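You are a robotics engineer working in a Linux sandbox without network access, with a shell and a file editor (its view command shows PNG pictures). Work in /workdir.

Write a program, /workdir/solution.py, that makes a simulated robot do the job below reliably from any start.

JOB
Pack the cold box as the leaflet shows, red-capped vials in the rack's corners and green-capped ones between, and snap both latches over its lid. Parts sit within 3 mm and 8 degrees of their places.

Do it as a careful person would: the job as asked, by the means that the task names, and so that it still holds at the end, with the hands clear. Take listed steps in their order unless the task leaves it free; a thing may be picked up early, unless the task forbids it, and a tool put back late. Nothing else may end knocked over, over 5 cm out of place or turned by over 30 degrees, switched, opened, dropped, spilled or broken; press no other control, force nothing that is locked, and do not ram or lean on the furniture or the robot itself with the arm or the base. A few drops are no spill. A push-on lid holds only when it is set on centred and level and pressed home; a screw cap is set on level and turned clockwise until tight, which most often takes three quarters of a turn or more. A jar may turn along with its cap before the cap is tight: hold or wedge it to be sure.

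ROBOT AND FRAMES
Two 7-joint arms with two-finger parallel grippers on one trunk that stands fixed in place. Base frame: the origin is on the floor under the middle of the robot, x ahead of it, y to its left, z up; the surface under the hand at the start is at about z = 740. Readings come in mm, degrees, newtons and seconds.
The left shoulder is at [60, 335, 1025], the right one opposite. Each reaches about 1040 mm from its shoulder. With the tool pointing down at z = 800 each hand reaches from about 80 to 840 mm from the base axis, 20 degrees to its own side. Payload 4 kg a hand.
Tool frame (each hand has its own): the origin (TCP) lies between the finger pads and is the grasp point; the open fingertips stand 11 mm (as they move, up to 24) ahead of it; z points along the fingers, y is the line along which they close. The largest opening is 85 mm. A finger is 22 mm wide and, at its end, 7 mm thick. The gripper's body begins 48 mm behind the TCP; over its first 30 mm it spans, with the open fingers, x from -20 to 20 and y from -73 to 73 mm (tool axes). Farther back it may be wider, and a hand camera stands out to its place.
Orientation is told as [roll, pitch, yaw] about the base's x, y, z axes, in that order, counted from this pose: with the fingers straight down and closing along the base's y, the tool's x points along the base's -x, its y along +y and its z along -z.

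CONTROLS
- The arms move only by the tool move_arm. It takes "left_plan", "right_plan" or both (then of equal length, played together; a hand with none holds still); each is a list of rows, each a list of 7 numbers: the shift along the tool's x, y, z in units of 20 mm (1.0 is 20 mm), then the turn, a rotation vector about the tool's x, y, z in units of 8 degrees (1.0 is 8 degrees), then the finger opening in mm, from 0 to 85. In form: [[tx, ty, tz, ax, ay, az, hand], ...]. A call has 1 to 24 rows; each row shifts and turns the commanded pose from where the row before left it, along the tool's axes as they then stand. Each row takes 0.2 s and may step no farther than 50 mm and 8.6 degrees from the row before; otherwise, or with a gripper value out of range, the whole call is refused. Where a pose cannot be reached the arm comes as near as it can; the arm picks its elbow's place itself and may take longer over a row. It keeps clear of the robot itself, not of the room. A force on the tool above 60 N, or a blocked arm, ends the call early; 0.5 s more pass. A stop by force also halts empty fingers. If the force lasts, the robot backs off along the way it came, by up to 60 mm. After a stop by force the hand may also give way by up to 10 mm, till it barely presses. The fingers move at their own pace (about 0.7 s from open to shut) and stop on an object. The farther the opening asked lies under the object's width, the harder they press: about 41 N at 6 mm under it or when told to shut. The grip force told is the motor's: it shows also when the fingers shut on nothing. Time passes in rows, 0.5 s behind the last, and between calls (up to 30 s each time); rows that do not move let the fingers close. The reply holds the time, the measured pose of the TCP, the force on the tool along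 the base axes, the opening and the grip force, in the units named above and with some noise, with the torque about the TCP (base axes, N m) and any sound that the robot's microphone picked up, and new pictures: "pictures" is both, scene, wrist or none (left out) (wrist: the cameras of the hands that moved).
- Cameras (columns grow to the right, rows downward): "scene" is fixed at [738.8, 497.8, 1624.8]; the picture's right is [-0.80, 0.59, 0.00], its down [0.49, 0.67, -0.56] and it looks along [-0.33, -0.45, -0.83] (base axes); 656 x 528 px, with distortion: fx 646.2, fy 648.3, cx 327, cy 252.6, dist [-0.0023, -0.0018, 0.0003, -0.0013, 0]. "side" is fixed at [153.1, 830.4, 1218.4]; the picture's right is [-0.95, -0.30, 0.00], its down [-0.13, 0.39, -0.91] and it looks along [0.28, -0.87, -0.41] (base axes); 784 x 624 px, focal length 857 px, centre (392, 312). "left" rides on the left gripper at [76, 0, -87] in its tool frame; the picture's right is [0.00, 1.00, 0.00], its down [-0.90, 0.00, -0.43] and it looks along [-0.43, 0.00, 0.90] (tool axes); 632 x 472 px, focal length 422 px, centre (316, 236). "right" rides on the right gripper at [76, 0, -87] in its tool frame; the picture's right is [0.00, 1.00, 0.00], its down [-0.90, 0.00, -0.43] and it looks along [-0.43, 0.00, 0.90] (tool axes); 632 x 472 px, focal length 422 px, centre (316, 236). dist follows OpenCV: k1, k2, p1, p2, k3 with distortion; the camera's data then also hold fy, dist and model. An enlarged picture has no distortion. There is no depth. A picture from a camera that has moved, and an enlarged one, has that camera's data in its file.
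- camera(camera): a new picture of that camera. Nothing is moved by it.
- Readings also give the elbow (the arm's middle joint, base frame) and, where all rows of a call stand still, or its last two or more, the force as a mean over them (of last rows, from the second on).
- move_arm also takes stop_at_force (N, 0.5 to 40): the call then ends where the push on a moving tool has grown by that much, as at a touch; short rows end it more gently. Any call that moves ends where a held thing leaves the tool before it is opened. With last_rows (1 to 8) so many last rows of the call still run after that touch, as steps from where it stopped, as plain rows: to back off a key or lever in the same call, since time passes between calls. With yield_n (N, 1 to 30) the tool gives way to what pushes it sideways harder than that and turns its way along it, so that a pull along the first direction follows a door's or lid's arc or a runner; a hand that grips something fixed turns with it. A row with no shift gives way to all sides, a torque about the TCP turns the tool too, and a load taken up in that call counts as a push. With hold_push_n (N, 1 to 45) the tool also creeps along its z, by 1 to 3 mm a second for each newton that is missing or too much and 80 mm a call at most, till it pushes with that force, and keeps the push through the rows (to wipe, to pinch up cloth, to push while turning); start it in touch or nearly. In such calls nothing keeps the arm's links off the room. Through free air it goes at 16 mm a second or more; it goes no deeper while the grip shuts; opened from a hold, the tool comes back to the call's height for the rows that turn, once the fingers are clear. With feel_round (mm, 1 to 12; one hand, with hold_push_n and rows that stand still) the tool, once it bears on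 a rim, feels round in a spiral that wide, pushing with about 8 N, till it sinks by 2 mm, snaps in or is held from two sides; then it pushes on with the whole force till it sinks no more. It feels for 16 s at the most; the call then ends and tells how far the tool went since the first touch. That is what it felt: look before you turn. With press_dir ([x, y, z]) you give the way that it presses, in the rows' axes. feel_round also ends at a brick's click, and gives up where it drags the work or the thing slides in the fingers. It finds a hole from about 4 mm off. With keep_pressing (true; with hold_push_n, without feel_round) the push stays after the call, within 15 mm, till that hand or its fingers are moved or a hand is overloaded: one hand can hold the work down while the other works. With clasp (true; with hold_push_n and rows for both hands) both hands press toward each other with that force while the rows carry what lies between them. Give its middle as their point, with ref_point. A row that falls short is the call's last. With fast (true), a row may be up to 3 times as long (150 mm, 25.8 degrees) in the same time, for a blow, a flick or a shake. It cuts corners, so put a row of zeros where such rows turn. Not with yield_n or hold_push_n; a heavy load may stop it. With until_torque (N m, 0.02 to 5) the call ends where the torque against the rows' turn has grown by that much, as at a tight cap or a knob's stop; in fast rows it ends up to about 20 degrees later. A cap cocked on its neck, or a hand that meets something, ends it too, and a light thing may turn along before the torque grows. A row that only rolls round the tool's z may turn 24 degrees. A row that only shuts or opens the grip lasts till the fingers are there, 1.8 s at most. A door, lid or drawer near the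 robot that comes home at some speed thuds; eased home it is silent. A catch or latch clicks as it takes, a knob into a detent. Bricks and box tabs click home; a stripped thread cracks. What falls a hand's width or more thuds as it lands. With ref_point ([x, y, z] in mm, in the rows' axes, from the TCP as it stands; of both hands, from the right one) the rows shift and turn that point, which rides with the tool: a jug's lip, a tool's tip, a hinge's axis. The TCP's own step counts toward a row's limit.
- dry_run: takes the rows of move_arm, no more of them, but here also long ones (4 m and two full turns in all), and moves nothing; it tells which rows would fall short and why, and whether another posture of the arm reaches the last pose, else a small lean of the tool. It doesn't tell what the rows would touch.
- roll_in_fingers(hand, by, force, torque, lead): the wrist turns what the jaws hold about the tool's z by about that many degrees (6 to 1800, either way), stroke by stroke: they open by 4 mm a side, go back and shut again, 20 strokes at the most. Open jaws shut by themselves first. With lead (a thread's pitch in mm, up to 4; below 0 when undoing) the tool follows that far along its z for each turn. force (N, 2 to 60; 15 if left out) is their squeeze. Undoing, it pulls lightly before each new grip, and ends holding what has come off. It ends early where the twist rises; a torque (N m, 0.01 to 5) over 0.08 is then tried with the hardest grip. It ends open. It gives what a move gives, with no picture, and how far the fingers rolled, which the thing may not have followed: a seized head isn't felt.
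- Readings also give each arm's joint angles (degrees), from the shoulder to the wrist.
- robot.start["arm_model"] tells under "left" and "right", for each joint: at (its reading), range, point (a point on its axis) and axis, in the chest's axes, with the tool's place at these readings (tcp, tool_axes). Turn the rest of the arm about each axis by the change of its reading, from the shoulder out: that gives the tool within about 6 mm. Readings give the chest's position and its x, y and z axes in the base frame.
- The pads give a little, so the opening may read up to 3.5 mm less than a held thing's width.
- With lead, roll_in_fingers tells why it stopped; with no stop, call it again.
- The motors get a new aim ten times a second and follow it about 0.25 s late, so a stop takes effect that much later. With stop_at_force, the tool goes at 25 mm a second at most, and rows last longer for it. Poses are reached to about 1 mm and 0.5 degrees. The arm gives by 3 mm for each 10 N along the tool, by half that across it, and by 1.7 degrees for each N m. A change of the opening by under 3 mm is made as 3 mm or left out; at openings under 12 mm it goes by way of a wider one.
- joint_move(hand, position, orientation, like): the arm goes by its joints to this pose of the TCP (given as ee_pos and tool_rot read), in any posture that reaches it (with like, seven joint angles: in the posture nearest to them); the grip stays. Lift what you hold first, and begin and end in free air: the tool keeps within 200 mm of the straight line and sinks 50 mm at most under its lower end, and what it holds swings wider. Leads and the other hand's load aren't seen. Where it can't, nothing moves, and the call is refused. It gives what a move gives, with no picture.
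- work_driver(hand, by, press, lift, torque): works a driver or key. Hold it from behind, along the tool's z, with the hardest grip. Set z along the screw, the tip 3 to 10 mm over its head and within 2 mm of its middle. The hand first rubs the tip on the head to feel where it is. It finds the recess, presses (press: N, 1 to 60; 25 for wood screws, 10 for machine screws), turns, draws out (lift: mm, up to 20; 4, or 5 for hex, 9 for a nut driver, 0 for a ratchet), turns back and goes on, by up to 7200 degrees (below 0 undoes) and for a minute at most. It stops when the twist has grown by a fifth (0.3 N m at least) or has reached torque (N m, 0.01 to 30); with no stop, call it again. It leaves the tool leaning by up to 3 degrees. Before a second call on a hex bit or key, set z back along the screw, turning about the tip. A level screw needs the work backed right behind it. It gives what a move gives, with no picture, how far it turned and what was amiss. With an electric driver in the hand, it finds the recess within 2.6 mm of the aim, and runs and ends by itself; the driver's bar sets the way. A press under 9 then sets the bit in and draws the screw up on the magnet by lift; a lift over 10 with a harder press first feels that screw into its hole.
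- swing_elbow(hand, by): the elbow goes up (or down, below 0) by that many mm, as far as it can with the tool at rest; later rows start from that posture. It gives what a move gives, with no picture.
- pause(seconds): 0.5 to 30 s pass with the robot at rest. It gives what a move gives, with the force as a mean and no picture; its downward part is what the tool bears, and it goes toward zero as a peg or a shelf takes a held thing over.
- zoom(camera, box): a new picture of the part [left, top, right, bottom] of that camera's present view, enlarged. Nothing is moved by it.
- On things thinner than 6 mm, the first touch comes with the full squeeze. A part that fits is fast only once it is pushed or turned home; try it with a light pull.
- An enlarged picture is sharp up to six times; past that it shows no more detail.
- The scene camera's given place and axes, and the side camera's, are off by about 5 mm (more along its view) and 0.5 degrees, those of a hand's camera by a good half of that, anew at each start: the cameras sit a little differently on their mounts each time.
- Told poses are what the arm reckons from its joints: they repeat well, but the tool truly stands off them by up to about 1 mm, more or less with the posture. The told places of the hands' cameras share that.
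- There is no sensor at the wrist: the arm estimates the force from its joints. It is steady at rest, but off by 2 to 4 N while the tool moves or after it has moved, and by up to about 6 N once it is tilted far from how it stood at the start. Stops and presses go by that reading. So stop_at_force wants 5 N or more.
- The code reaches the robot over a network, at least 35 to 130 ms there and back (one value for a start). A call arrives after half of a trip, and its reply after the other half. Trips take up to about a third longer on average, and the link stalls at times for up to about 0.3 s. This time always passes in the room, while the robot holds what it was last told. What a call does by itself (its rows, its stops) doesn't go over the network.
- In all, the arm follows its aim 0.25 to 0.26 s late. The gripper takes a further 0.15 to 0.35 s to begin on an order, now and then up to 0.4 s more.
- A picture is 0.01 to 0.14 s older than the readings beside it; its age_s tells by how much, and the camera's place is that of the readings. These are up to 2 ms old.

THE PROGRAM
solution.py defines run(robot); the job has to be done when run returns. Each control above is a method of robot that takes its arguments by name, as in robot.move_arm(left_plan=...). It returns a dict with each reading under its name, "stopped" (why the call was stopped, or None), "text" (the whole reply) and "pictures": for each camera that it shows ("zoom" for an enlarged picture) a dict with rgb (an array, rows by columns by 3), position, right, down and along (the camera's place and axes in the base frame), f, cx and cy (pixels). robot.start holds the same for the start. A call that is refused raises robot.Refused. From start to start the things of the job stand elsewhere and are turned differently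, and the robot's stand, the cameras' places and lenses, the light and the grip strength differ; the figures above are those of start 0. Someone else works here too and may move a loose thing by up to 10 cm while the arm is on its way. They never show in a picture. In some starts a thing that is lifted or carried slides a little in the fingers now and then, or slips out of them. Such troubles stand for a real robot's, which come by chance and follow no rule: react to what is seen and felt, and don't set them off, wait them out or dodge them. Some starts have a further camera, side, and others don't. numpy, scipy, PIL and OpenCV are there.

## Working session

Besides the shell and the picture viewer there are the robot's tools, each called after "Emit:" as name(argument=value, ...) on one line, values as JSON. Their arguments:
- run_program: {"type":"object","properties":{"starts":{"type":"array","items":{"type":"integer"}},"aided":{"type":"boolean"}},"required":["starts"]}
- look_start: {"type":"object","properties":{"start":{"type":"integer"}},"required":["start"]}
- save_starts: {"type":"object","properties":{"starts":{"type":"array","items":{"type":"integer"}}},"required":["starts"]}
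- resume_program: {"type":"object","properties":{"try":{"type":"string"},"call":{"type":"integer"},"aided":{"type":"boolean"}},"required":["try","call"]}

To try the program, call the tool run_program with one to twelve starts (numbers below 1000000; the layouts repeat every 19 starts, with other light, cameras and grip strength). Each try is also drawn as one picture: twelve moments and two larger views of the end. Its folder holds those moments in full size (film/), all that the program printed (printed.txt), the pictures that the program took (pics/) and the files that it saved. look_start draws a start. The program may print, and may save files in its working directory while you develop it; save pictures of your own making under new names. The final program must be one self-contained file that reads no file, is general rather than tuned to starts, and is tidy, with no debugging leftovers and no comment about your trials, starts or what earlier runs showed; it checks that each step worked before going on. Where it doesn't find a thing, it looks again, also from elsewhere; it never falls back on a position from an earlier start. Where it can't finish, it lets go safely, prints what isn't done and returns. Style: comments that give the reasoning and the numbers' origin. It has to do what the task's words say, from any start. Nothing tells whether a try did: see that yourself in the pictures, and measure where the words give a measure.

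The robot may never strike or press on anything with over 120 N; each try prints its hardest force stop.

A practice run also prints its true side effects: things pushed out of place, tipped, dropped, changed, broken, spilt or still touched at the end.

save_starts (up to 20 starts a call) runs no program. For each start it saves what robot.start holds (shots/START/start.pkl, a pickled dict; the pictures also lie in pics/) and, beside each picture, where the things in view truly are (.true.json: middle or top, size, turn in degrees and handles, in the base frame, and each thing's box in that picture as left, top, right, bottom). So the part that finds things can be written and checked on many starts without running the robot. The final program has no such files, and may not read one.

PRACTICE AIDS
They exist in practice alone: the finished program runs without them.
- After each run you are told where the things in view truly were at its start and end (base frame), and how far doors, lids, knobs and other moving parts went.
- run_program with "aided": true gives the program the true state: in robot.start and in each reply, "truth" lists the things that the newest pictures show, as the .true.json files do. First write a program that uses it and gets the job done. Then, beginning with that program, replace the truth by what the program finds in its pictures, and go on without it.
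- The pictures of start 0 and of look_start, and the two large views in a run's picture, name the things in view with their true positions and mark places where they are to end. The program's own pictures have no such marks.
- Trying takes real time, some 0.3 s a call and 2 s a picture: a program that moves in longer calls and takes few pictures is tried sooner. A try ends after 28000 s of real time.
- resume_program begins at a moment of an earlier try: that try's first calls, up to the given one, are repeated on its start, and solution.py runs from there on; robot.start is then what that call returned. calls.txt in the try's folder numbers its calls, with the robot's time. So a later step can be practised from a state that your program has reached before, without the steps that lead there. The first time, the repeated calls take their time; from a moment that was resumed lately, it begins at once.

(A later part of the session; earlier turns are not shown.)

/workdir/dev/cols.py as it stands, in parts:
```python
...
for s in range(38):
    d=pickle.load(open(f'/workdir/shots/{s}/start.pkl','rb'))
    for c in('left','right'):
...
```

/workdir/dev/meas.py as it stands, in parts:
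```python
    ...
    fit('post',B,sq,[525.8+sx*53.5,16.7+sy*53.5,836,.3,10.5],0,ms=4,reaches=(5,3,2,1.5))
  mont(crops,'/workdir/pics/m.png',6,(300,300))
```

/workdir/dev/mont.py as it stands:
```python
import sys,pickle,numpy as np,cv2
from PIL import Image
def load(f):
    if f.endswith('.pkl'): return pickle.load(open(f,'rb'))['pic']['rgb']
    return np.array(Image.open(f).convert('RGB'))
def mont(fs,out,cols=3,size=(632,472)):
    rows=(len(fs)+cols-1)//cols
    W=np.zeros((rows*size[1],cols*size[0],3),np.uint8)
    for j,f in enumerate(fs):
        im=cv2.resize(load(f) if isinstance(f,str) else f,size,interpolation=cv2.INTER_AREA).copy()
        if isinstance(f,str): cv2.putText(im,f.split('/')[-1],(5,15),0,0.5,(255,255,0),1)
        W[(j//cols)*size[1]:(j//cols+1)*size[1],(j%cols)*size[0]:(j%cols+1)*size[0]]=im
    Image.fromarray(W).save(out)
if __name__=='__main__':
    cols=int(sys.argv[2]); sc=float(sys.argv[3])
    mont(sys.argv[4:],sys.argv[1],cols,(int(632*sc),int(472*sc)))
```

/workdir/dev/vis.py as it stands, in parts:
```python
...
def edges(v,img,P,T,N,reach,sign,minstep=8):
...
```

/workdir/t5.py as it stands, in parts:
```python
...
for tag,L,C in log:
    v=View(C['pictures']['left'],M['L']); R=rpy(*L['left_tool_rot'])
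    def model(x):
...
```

```bash
mkdir -p /workdir/src; cd /workdir/src; cat > a_geometry.py <<'E'
"""Pack the cold box in the leaflet's order, then snap both latches over its lid.

Order: four coolant packs along the walls, the rack, red-capped vials in its corners,
green-capped ones between, the inner cover, the logger in the cover's ring, the lid.

The gaps are 0.5 to 1.3 mm a side, less than the hand cameras' mounting error. So each
arm first calibrates its camera on the box's rim, and then works from its own pictures:
a part's known outline is fitted to the edges seen, on the table, in the fingers and in
the box. Lengths are in mm and angles in degrees; poses are 4 x 4 matrices. The parts'
sizes were measured from calibrated pictures, the gripper's from its data and its profile.
"""
import math
from collections import namedtuple

import cv2
import numpy as np
from scipy.ndimage import map_coordinates
from scipy.optimize import least_squares
from scipy.spatial.transform import Rotation


class Trouble(Exception):
    """A step did not work; the text says why."""


# ---------------------------------------------------------------- poses

X, Y, Z = np.eye(3)
FINGERS_DOWN = np.diag([-1.0, 1.0, -1.0, 1.0])
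inv = np.linalg.inv
norm = np.linalg.norm


def shift(x=0.0, y=0.0, z=0.0):
    pose = np.eye(4)
    pose[:3, 3] = x, y, z
    return pose


def turn(axis, angle=1.0):
    pose = np.eye(4)
    pose[:3, :3] = Rotation.from_rotvec(np.multiply(axis, angle), degrees=True).as_matrix()
    return pose


def twist(six):
    """The pose for a shift (first three numbers) and a rotation vector (last three)."""
    return shift(*six[:3]) @ turn(six[3:])


def untwist(pose):
    return np.r_[pose[:3, 3], Rotation.from_matrix(pose[:3, :3]).as_rotvec(degrees=True)]


def apply(pose, points):
    return np.asarray(points, float) @ pose[:3, :3].T + pose[:3, 3]


def unit(vectors):
    return vectors / np.maximum(norm(vectors, axis=-1, keepdims=True), 1e-9)


def wrap(angle, period=360.0):
    return (angle + period / 2) % period - period / 2


def yaw_of(pose):
    """Heading by the y axis, which stays level when a hand leans."""
    return math.degrees(math.atan2(-pose[0, 1], pose[1, 1]))


def tilt_of(pose):
    return math.degrees(math.acos(np.clip(pose[2, 2], -1, 1)))


def apart(a, b):
    """The level distance between two poses."""
    return norm(a[:2, 3] - b[:2, 3])


def hand(yaw, lean=0.0):
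    """Fingers down; with a positive lean the wrist tips away from the camera's side."""
    return turn(Z, yaw) @ turn(Y, lean) @ FINGERS_DOWN


# A block is (pose, low corner, high corner).

def block(pose, x, y, z):
    return (pose, *np.array([sorted(x), sorted(y), sorted(z)], float).T)


def hidden(eye, points, blocks):
    """Which points lie behind or in one of the blocks, seen from the eye."""
    out = np.zeros(points.shape[:-1], bool)
    for pose, low, high in blocks:
        start = apply(inv(pose), eye)
        way = (points - eye) @ pose[:3, :3] + 1e-9
        a, b = (low - start) / way, (high - start) / way
        enter, leave = np.minimum(a, b).max(-1), np.maximum(a, b).min(-1)
        out |= (enter < leave) & (enter < 1) & (leave > 0)
    return out


# ---------------------------------------------------------------- the gripper's shape

def fingertip(opening):
    """How far the tips stand ahead of the TCP: 11 mm when open, on links of 57.5 mm."""
    return math.sqrt(57.5 ** 2 - (opening / 2 - 5.7) ** 2) - 33


def finger_blocks(tool, opening, margin=0.0):
    """Pad, its backing and the knuckle of both fingers."""
    half, tip = opening / 2, fingertip(opening)
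    return [block(tool, (-wide - margin, wide + margin),
                  (side * (half - margin), side * (half + thick + margin)),
                  (tip - upper, tip - lower + margin))
            for side in (-1, 1)
            for wide, thick, lower, upper in ((11, 7.5, 0, 38), (8, 14, 6, 38), (14.5, 32, 38, 60))]


def gripper_points(opening):
    """Points on the underside of everything that rides on the wrist, in the tool frame."""
    tool, spread = np.eye(4), 62 + opening / 7.5
    blocks = finger_blocks(tool, opening) + [
        block(tool, (-20, 20), (8 - spread, spread - 8), (-80, -35)),    # links, lower half
        block(tool, (-20, 20), (-spread, spread), (-80, -50)),           # links, upper half
        block(tool, (-58, 95), (-18, 18), (-125, -78)),                  # camera, its counterpart
        block(tool, (-45, 45), (-45, 45), (-200, -95)),                  # body
        block(tool, (0, 95), (-48, 48), (-200, -125))]                   # the wrist's sensor head
    points = []
    for _, low, high in blocks:
        xs, ys = (np.linspace(low[k], high[k], 2 + int((high[k] - low[k]) / 9)) for k in (0, 1))
        points += [(x, y, z) for x in xs for y in ys for z in (high[2], (low[2] + high[2]) / 2)]
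    return np.array(points)

E
cat > b_parts.py <<'E'

# ---------------------------------------------------------------- the parts

# Samples along an edge between two faces. A rounded edge has its points on the rounding's
# axis. With `crease` it is seen whenever the first face is, otherwise only as a silhouette.
# `channel` names the picture that falls off outward across it ("any": any change of colour).
Edge = namedtuple("Edge", "points along face other radius crease channel")


def line(start, end, face, other, radius=0.0, crease=False, channel="any"):
    start, end = np.array(start, float), np.array(end, float)
    count = int(np.clip(norm(end - start) / 3, 4, 24))
    points = np.linspace(start, end, count)
    return Edge(points, *(np.tile(v, (count, 1)) for v in (unit(end - start), face, other)),
                radius, crease, channel)


def circle(size, z, face=Z, radius=0.0, crease=False, channel="any", centre=(0, 0), count=36):
    angles = np.arange(count) * 2 * math.pi / count
    out = np.c_[np.cos(angles), np.sin(angles), np.zeros(count)]
    points = out * (size - radius) + (*centre, z) - face * radius
    return Edge(points, np.cross(Z, out), np.tile(face, (count, 1)), out, radius, crease, channel)


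def rectangle(half_x, half_y, z, face=Z, radius=0.0, crease=False, channel="any"):
    inner = np.array([half_x - radius, half_y - radius, 0])
    middle = Z * z - face * radius
    return [line(middle + (out - 0.94 * np.cross(Z, out)) * inner,
                 middle + (out + 0.94 * np.cross(Z, out)) * inner, face, out, radius, crease, channel)
            for out in (X, Y, -X, -Y)]


def uprights(half_x, half_y, low, high, radius, channel="any"):
    """The four upright edges of a block; with the radius at its full size, a cylinder's wall."""
    feet = [(sx * X * (half_x - radius) + sy * Y * (half_y - radius), sx * X, sy * Y)
            for sx in (-1, 1) for sy in (-1, 1)]
    return [line(foot + Z * low, foot + Z * high, a, b, radius, False, channel) for foot, a, b in feet]


class Kind:
    """A kind of part. Its frame has the origin in the middle of its underside, z up.

    solids:  upright prisms (half x, half y, corner radius, top) that together enclose it;
             the last one is what the fingers hold
    period:  the turn after which it looks the same (0: round)
    edges:   its outline; `stem_hides` if the last solid can stand in front of it
    pattern: (channel, height, on, off): seen from above at that height, the channel is high
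             where on(x, y) holds and low where off(x, y) does
    tips:    how high above its underside the fingertips come when they hold it
    """

    def __init__(self, name, solids, period, edges, pattern, tips=0.0, stem_hides=False, count=1):
        self.name, self.solids, self.period, self.edges = name, solids, period, edges
        self.pattern, self.tips, self.stem_hides, self.count = pattern, tips, stem_hides, count
        self.height = max(solid[3] for solid in solids)
        self.width = 2 * solids[-1][0]
        self.size = max(math.hypot(hx - r, hy - r) + r for hx, hy, r, _ in solids)

    def blocks(self, pose, margin=1.0):
        return [block(pose, (-hx - margin, hx + margin), (-hy - margin, hy + margin), (0, top + margin))
                for hx, hy, _, top in self.solids]

    def distance(self, pose, points):
        """How far the points stay clear of the part, on their way straight down to where they are."""
        local = apply(inv(pose), points)
        gaps = []
        for hx, hy, r, top in self.solids:
            beyond = np.abs(local[:, :2]) - (hx - r, hy - r)
            level = norm(np.maximum(beyond, 0), axis=1) + np.minimum(beyond.max(1), 0) - r
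            gaps.append(np.maximum(level, local[:, 2] - top))
        return np.min(gaps)


def band(inner, outer):
    return lambda x, y: (np.hypot(x, y) >= inner) & (np.hypot(x, y) <= outer)


def frame(inner, outer, longer=0.0):
    def inside(x, y):
        reach = np.maximum(abs(x), abs(y) - longer)
        return (reach >= inner) & (reach <= outer)
    return inside


# The box, in its own frame (x away from the robot, latches at +y and -y).
RIM = 115.0          # top of the blue shell
LINER = 113.2        # top of the white liner
FLOOR = 17.0
GUIDES = 57.0        # top of the ribs that part the packs' slots from the rack's place
POSTS = 87.0         # top of the corner posts, which carry the inner cover
SLOT = 53.5          # from the middle to a pack's slot, between rib (43) and wall (64)
# The rack, and the cover's ring.
RACK_TOP = 19.0
HOLE_FLOOR = 3.0
PITCH = 25.0
HOLES = [(i * PITCH, j * PITCH) for i in (-1, 0, 1) for j in (-1, 0, 1) if i or j]
PLATE = 4.0
RING_TOP = 12.5
PLUG = 5.0           # the lid's underside reaches this far into the box


def from_holes(x, y):
    return np.min([np.hypot(x - a, y - b) for a, b in HOLES], axis=0)


def vial(colour):
    return Kind(colour + "-capped vial", [(8, 8, 8, 30), (7.5, 7.5, 7.5, 38)], 0,
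                [circle(7.5, 38, Z, 0.7, channel=colour), circle(7.5, 34.8, -Z, 0.3, channel=colour)],
                (colour + " mask", 37, band(0, 6), band(10.5, 14)), tips=30, count=4)


BOX = Kind("cold box", [(17, 140, 0, 80), (22, 110, 0, 94), (83, 83, 0, RIM)], 90,
           rectangle(65.55, 65.55, LINER, crease=True, channel="bright"),
           ("blue mask", LINER, frame(68, 80), frame(48, 62)))
PACK = Kind("coolant pack", [(9.5, 41, 0, 56), (7.3, 7.3, 7.3, 68)], 180,
            rectangle(9.5, 41, 56, Z, 3) + uprights(9.5, 41, 12, 52, 3),
            ("pale", 55, frame(0, 7, 31.5), frame(12, 17, 31.5)), tips=58.5, stem_hides=True, count=4)
RACK = Kind("vial rack", [(39.5, 39.5, 0, RACK_TOP), (7.8, 7.8, 7.8, 64)], 90,
            [circle(8.55, RACK_TOP, crease=True, channel="dark", centre=hole, count=24) for hole in HOLES]
            + rectangle(39.6, 39.6, RACK_TOP, crease=True, channel="bright"),
            ("white", RACK_TOP, lambda x, y: frame(9, 37)(x, y) & (from_holes(x, y) > 10.5),
             lambda x, y: from_holes(x, y) < 7), tips=51, stem_hides=True)
RED, GREEN = vial("red"), vial("green")
COVER = Kind("inner cover", [(63, 63, 0, PLATE), (27, 27, 27, RING_TOP)], 90,
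             [circle(23.6, RING_TOP, crease=True, channel="dark", count=48),
              circle(27, RING_TOP, crease=True, channel="bright", count=48)]
             + rectangle(62.9, 62.9, PLATE, crease=True),
             ("white", RING_TOP, band(24.2, 26.4), lambda x, y: band(20, 22.6)(x, y) | band(28, 30)(x, y)),
             tips=5.5)
LOGGER = Kind("temperature logger", [(23, 23, 23, 16)], 0,
              [circle(23, 16, Z, 1.5, channel="yellow", count=72),
               circle(23, 0, -Z, 1.0, channel="yellow", count=72)],
              ("yellow mask", 12, band(16, 20), band(29, 34)), tips=10)
LID = Kind("lid", [(83, 83, 0, 23), (19, 19, 19, 45)], 90,
           [circle(19, 45, Z, 2, channel="blue", count=48)] + rectangle(83, 83, 23, Z, 3)
           + rectangle(83, 83, PLUG, -Z, 3),
           ("blue mask", 41, band(0, 15), band(27, 45)), tips=30)
PARTS = (PACK, RACK, RED, GREEN, COVER, LOGGER, LID)
# The leaflet's stand, in the box's frame: it begins about 120 mm behind the middle and leans back.
LEAFLET = Kind("leaflet", [(200, 260, 0, 30), (165, 260, 0, 80), (130, 260, 0, 130), (95, 260, 0, 250)],
               0, [], None)
LEAFLET_AT = shift(330)

E
cat > c_vision.py <<'E'

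# ---------------------------------------------------------------- seeing

def white_balance(rgb):
    """Gains that make the neutral things (table, liner, fingers) grey and the bright ones 0.8."""
    pixels = rgb[::3, ::3].reshape(-1, 3).astype(np.float32)
    gains = np.ones(3, np.float32)
    for limit in (0.3, 0.18, 0.1):
        top = (pixels * gains).max(1)
        neutral = (top - (pixels * gains).min(1) < limit * top) & (pixels.max(1) < 250) & (top > 25)
        if neutral.sum() > 50:
            gains = 1 / np.median(pixels[neutral] / pixels[neutral].mean(1, keepdims=True), axis=0)
    return gains * 0.8 / np.percentile(pixels.mean(1), 92)


class View:
    """A picture with its camera's pose (x right, y down, z along) and what stands in its way."""

    # Hue range and least saturation of each colour after white balance. The mat's hue is 190.
    HUES = {"red": (-14, 14, 0.3), "green": (115, 168, 0.28), "yellow": (32, 58, 0.4),
            "blue": (207, 235, 0.42), "pale": (195, 212, 0.12)}

    def __init__(self, picture, pose, gains, tool=None, blocks=()):
        self.picture, self.pose, self.tool, self.blocks = picture, pose, tool, list(blocks)
        self.focal = np.array([picture["f"], picture.get("fy", picture["f"])])
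        self.centre = np.array([picture["cx"], picture["cy"]]) - 0.5
        self.rgb = picture["rgb"].astype(np.float32) * np.float32(gains)
        self.channels = {}

    @property
    def eye(self):
        return self.pose[:3, 3]

    def project(self, points):
        local = (points - self.eye) @ self.pose[:3, :3]
        return local[..., :2] / np.maximum(local[..., 2:], 1.0) * self.focal + self.centre

    def sees(self, points, blocks=(), border=2):
        pixels = self.project(points)
        inside = (pixels > border) & (pixels < np.array(self.rgb.shape[1::-1]) - 1 - border)
        return inside.all(-1) & ~hidden(self.eye, points, self.blocks + list(blocks))

    def channel(self, name):
        if name not in self.channels:
            self.channels[name] = np.asarray(self.make_channel(name), np.float32)
        return self.channels[name]

    def make_channel(self, name):
        red, green, blue = self.rgb.transpose(2, 0, 1)
        if name == "hsv":
            return cv2.cvtColor(cv2.GaussianBlur(self.rgb, (0, 0), 0.7), cv2.COLOR_RGB2HSV)
        if name.endswith(" mask"):
            low, high, least = self.HUES[name.split()[0]]
            hue, saturation, value = self.channel("hsv").transpose(2, 0, 1)
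            return ((hue - low) % 360 <= high - low) & (saturation > least) & (value > 0.15)
        if name == "pale":
            # A pack's top is the brightest light blue there is; its cap, and in glare all of it, is white.
            _, saturation, value = self.channel("hsv").transpose(2, 0, 1)
            return value * np.maximum(self.channel("pale mask") * (saturation < 0.5), 0.6 * (saturation <= 0.12))
        if name == "white":
            return np.log(np.maximum(self.rgb.min(2), 0.1))
        grey = 0.3 * red + 0.59 * green + 0.11 * blue
        return {"bright": grey, "dark": -grey, "red": red - green, "green": green - (red + blue) / 2,
                "yellow": (red + green) / 2 - blue, "blue": blue - red}[name]

    def find_edges(self, points, along, out, channel, reach):
        """Search `reach` pixels to each side of the points for the edge. Gives the edge's
        pixels, the direction across it, and whether there was one."""
        pixels = self.project(points)
        tangent = unit(self.project(points + 0.1 * along) - pixels)
        across = tangent[:, ::-1] * (-1, 1)
        across *= np.sign(np.sum(across * (self.project(points + 0.1 * out) - pixels), 1))[:, None]
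        steps = np.arange(-reach - 1.25, reach + 1.3, 0.25)
        grid = (pixels[:, None, None] + steps[:, None, None] * across[:, None, None]
                + np.array([-1, 0, 1])[:, None] * tangent[:, None, None])

        def fall(image):
            profile = map_coordinates(image, [grid[..., 1], grid[..., 0]], order=1, mode="nearest").mean(2)
            return profile[:, :-6] - profile[:, 6:]

        if channel == "any":
            strength = np.sqrt(np.mean([fall(self.rgb[..., k]) ** 2 for k in range(3)], axis=0))
        else:
            strength = fall(self.channel(channel))
        steps, rows = steps[3:-3], np.arange(len(points))
        best = np.clip((strength * np.exp(-0.5 * (steps / (1.2 * reach)) ** 2)).argmax(1), 2, len(steps) - 3)
        for _ in range(2):
            best = np.clip(best + np.sign(strength[rows, best + 1] - strength[rows, best - 1]).astype(int)
                           * (np.maximum(strength[rows, best + 1], strength[rows, best - 1]) > strength[rows, best]),
                           2, len(steps) - 3)
        before, peak, after = (strength[rows, best + k] for k in (-2, 0, 2))
        offset = steps[best] + 0.25 * (before - after) / np.minimum(before - 2 * peak + after, -1e-6)
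        # Steps under 0.025 of white are grain.
        found = (peak > 0.025) & (peak >= before) & (peak >= after)
        return pixels + offset[:, None] * across, across, found


Sighting = namedtuple("Sighting", "view points pixels across found")


def sight(view, kind, pose, reach, blocks=(), edges=None):
    """Where the picture has the edges that the part would show at this pose; points in its frame."""
    eye = apply(inv(pose), view.eye)
    stem = kind.blocks(pose)[-1:] if kind.stem_hides else []
    by_channel = {}
    for edge in edges or kind.edges:
        ray = unit(edge.points - eye)
        first, second = np.sum(edge.face * ray, 1) < 0, np.sum(edge.other * ray, 1) < 0
        if edge.crease:
            shown, out = first, edge.other
        else:
            out = unit(np.cross(edge.along, ray))
            shown, out = first != second, out * np.sign(np.sum(out * (edge.face + edge.other), 1))[:, None]
        by_channel.setdefault(edge.channel, []).append(np.c_[edge.points + edge.radius * out, edge.along, out][shown])
    parts = []
    for channel, samples in by_channel.items():
        samples = np.vstack(samples)
        samples = samples[view.sees(apply(pose, samples[:, :3]), list(blocks) + stem)]
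        along, out = samples[:, 3:6] @ pose[:3, :3].T, samples[:, 6:] @ pose[:3, :3].T
        parts.append((samples[:, :3], *view.find_edges(apply(pose, samples[:, :3]), along, out, channel, reach)))
    return Sighting(view, *(np.concatenate(column) for column in zip(*parts)))


def misses(sightings, pose):
    """In pixels, how far each edge that was found lies from the part's outline."""
    return np.concatenate([np.sum((s.view.project(apply(pose, s.points)) - s.pixels) * s.across, 1)[s.found]
                           for s in sightings])


# quality: the share of the outline in view that has an edge within a pixel; seen: that many samples.
Fit = namedtuple("Fit", "pose quality seen")


def fit(kind, pose, views, leeway, reaches=(6, 3, 2), pivot=None, blocks=(), edges=None):
    """Move the part's outline onto the edges in the views. `leeway` tells how far the given
    pose may be off: three shifts and three turns, in the frame `pivot` (else the part's)."""
    pivot = pose if pivot is None else pivot
    relative, leeway, change = inv(pivot) @ pose, np.array(leeway, float), np.zeros(6)

    def posed(six):
        return pivot @ twist(six) @ relative

    for reach in reaches:
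        sightings = [sight(view, kind, posed(change), reach, blocks, edges) for view in views]
        for _ in range(4):
            miss = misses(sightings, posed(change))
            slopes = np.array([misses(sightings, posed(change + 0.01 * d)) - miss for d in np.eye(6)]).T
            slopes *= leeway / 0.01
            weights = 1 / (1 + (miss / (reach / 4)) ** 2)
            change -= leeway * np.linalg.solve(slopes.T @ (slopes * weights[:, None]) + np.eye(6),
                                               slopes.T @ (miss * weights) + change / np.maximum(leeway, 1e-9))
    seen = int(np.sum(abs(misses(sightings, posed(change))) < 1.0))
    result = Fit(posed(change), seen / max(1, sum(len(s.found) for s in sightings)), seen)
    DBG.fit(kind, result, sightings)  #DBG
    return result


def level_leeway(kind, far, height=0.0):
    """For a part that stands upright: it may be `far` mm off, and turned to match."""
    return far, far, height, 0, 0, (far * 57 / kind.size if kind.period else 0)


def candidates(view, kind, ground, centre, span, blocks=(), most=6):
    """Poses at which the part's pattern shows, best first, on the level `ground` near `centre`."""
    channel, height, on, off = kind.pattern
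    cell = 2.5 if kind is BOX else 1.25
    steps = np.arange(-span, span, cell)
    xs, ys = np.meshgrid(centre[0] + steps, centre[1] + steps)
    grid = np.stack([xs, ys, np.full_like(xs, ground + height)], -1)
    pixels = view.project(grid).astype(np.float32)
    valid = cv2.resize(view.sees(grid[::4, ::4], blocks).astype(np.float32), xs.shape)
    flat = cv2.remap(view.channel(channel), pixels[..., 0], pixels[..., 1], cv2.INTER_LINEAR) * valid
    half = int(min(kind.size + 12, 46 if kind in (COVER, LID) else 115) / cell)
    kx, ky = np.meshgrid(*[np.arange(-half, half + 1) * cell] * 2)

    def mean(region, yaw):
        c, s = math.cos(math.radians(yaw)), math.sin(math.radians(yaw))
        kernel = region(c * kx + s * ky, c * ky - s * kx).astype(np.float32)
        total, share = (cv2.filter2D(image, -1, kernel / kernel.sum(), borderType=cv2.BORDER_CONSTANT)
                        for image in (flat, valid))
        return np.where(share > 0.55, total / np.maximum(share, 0.55), np.nan)

    # The patterns of cover and lid are round; their turn is found from their sides afterwards.
    yaws = [0] if kind in (COVER, LID) or not kind.period else np.arange(-kind.period / 2, kind.period / 2, 7.5)
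    scores = np.nan_to_num([mean(on, yaw) - mean(off, yaw) for yaw in yaws])
    score, found = scores.max(0), []
    while len(found) < most and score.max() > (0.4 if channel.endswith("mask") else 0.06):
        row, column = np.unravel_index(score.argmax(), score.shape)
        pose = shift(xs[row, column], ys[row, column], ground) @ turn(Z, yaws[scores[:, row, column].argmax()])
        found.append(square_up(view, kind, pose, blocks) if kind in (COVER, LID) else pose)
        score[np.hypot(xs - pose[0, 3], ys - pose[1, 3]) < max(18, 0.4 * kind.size)] = 0
    return found


def square_up(view, kind, pose, blocks):
    """Turn a square part about its middle to where its sides meet the most edges."""
    half, _, _, top = kind.solids[0]
    sides = np.vstack([edge.points for edge in rectangle(half, half, top - 1)])
    poses = [pose @ turn(Z, yaw) for yaw in np.arange(-45, 45, 1.0)]
    points = np.array([apply(p, sides) for p in poses])
    pixels = view.project(points)
    smooth = cv2.GaussianBlur(view.rgb, (0, 0), 2)
    slope = np.sqrt(sum(cv2.Sobel(smooth, -1, *d) ** 2 for d in ((1, 0), (0, 1))).sum(2))
    values = map_coordinates(np.sqrt(slope), [pixels[..., 1], pixels[..., 0]], order=1)
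    return poses[int((values * view.sees(points, blocks)).sum(1).argmax())]


def detect(view, kind, ground, centre, span=260, blocks=()):
    """The parts of a kind that stand in view: patterns that their outline confirms, best first."""
    whole = sum(len(edge.points) for edge in kind.edges if edge.crease or edge.face[0, 2] > 0)
    found = []
    for pose in candidates(view, kind, ground, centre, span, blocks, kind.count + 3):
        result = fit(kind, pose, [view], level_leeway(kind, 8, 5), (7, 4, 2), blocks=blocks)
        if result.quality > 0.6 and result.seen > 0.25 * whole:
            found.append(result)
    distinct = []
    for result in sorted(found, key=lambda f: -f.quality):
        if all(apart(result.pose, other.pose) > 14 for other in distinct):
            distinct.append(result)
    return distinct[:kind.count]

E
cat > z_debug.py <<'E'

class _Dbg:
    last = None
    n = 0
    def fit(self, kind, result, sightings): self.last = (kind, result, sightings)
    def draw(self, size=None):
        kind, result, sightings = self.last
        s = sightings[-1]; im = s.view.picture["rgb"]; uv = s.view.project(apply(result.pose, s.points))
        if len(uv) == 0: return cv2.resize(im, (400, 400))
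        c = (uv.min(0) + uv.max(0)) / 2; k = 200 / (abs(uv - c).max() * 1.25 + 12)
        im = cv2.warpAffine(im, np.array([[k, 0, 200 - k * c[0]], [0, k, 200 - k * c[1]]]), (400, 400), flags=cv2.INTER_CUBIC)
        good = s.found & (abs(np.sum((uv - s.pixels) * s.across, 1)) < 1)
        for p, g in zip((uv - c) * k + 200, good):
            cv2.circle(im, (int(round(p[0])), int(round(p[1]))), 1, (0, 255, 0) if g else (255, 0, 255), -1)
        return im
    def snap(self, tag):
        im = self.draw(); self.n += 1
        cv2.putText(im, f"{self.n} {tag} q{self.last[1].quality:.2f}", (3, 14), 0, .5, (255, 255, 0), 1)
        cv2.imwrite(f"fit{self.n:03d}.jpg", im[..., ::-1])
    def keep(self, tag, view, **more):
        import pickle
        self.k = getattr(self, "k", 0) + 1
        pic = dict(view.picture); pic["rgb"] = cv2.imencode(".png", pic["rgb"])[1]
        pickle.dump(dict(pic=pic, pose=view.pose, tool=view.tool, blocks=view.blocks, gains=view.gains, **more), open(f"v{self.k:03d}_{tag}.pkl", "wb"))
    def log(self, *a):
        np.set_printoptions(precision=1, suppress=True, linewidth=200)
        with open("log.txt", "a") as f: print(f"[{getattr(self, 'calls', 0)} {getattr(self, 't', 0):.0f}s]", *a, file=f)
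DBG = _Dbg()
E
sed -i 's/        self.channels = {}/        self.channels = {}\n        self.gains = gains  #DBG/' c_vision.py
cat > ../dev/lib.py <<'E'
import glob,pickle,json,sys,time
sys.path.insert(0,'/workdir/dev')
for _f in sorted(glob.glob('/workdir/src/[a-z]_*.py')): exec(compile(open(_f).read(),_f,'exec'))
from mont import mont
np.set_printoptions(precision=2,suppress=True,linewidth=200)
def told(pic):
    T=np.eye(4); U,_,Vt=np.linalg.svd(np.array([pic['right'],pic['down'],pic['along']]).T); T[:3,:3]=U@Vt; T[:3,3]=pic['position']; return T
def kept(f):
    d=pickle.load(open(f,'rb')); d['pic']['rgb']=cv2.imdecode(d['pic']['rgb'],1)
    return View(d['pic'],d['pose'],d['gains'],d['tool'],d['blocks']),d
E
cat > ../dev/test_det.py <<'E'
exec(open('/workdir/dev/lib.py').read())
import collections
bad=[];st=collections.Counter();t0=time.time()
for s in range(int(sys.argv[1]),int(sys.argv[2])):
    d=pickle.load(open(f'/workdir/shots/{s}/start.pkl','rb'))
    tr={}
    for f in glob.glob(f'/workdir/shots/{s}/pics/*.true.json'):
        for t in json.load(open(f))['things']: tr[tuple(t['centre'])]=t
    tr=list(tr.values()); b=[t for t in tr if 'box' in t['name'] and 'cold' in t['name']][0]
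    B=shift(*b['centre'][:2],748)@turn(Z,b['yaw']+90)
    for h in('left','right'):
        tool=shift(*d[h+'_ee_pos'])@hand(0); pic=d['pictures'][h]
        v=View(pic,told(pic),white_balance(pic['rgb']),tool,finger_blocks(tool,85,1))
        for k in (BOX,)+PARTS:
            blocks=[] if k is BOX else BOX.blocks(B)
            res=detect(v,k,748,tool[:2,3]+[20,0],330,blocks)
            T=[t for t in tr if k.name in t['name']]
            if k is LID:
                st[k.name,'found',h]+=len(res); continue
            for r in res:
                if not any(norm(r.pose[:2,3]-t['centre'][:2])<12 and (not k.period or abs(wrap(yaw_of(r.pose)-t['yaw']-(90 if k is PACK else 0),k.period))<4) for t in T):
                    st[k.name,'false']+=1; fit(k,r.pose,[v],[0]*6,(2,),blocks=blocks); im=DBG.draw(); cv2.putText(im,f'F {s}{h} {k.name} {r.quality:.2f}',(3,20),0,.7,(255,255,0),2); bad.append(im)
            for t in T:
                P=shift(*t['centre'][:2],748)@turn(Z,t['yaw']+(90 if k is PACK else 0)); hx,hy=k.solids[0][:2]
                if k is BOX: hx=hy=66
                if v.sees(apply(P,[(a*hx,c*hy,k.pattern[1]) for a in(-1,1) for c in(-1,1)]),blocks,8).all():
                    ok=any(norm(r.pose[:2,3]-t['centre'][:2])<12 for r in res); st[k.name,'hit' if ok else 'miss']+=1
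                    if not ok:
                        r=fit(k,P,[v],level_leeway(k,8,5),(7,4,2),blocks=blocks); im=DBG.draw(); cv2.putText(im,f'M {s}{h} {k.name} {r.quality:.2f}',(3,20),0,.7,(255,255,0),2); bad.append(im)
print(sorted(st.items()),time.time()-t0)
if bad: mont(bad[:32],'/workdir/pics/m.png',8,(230,230))
E
cd ..; python3 dev/test_det.py 0 19
```

```text
[(('cold box', 'false'), 1), (('cold box', 'hit'), 7), (('coolant pack', 'false'), 10), (('coolant pack', 'hit'), 24), (('green-capped vial', 'hit'), 62), (('inner cover', 'hit'), 16), (('lid', 'found', 'left'), 0), (('lid', 'found', 'right'), 19), (('red-capped vial', 'hit'), 47), (('temperature logger', 'hit'), 3), (('vial rack', 'hit'), 9)] 151.63207077980042
```

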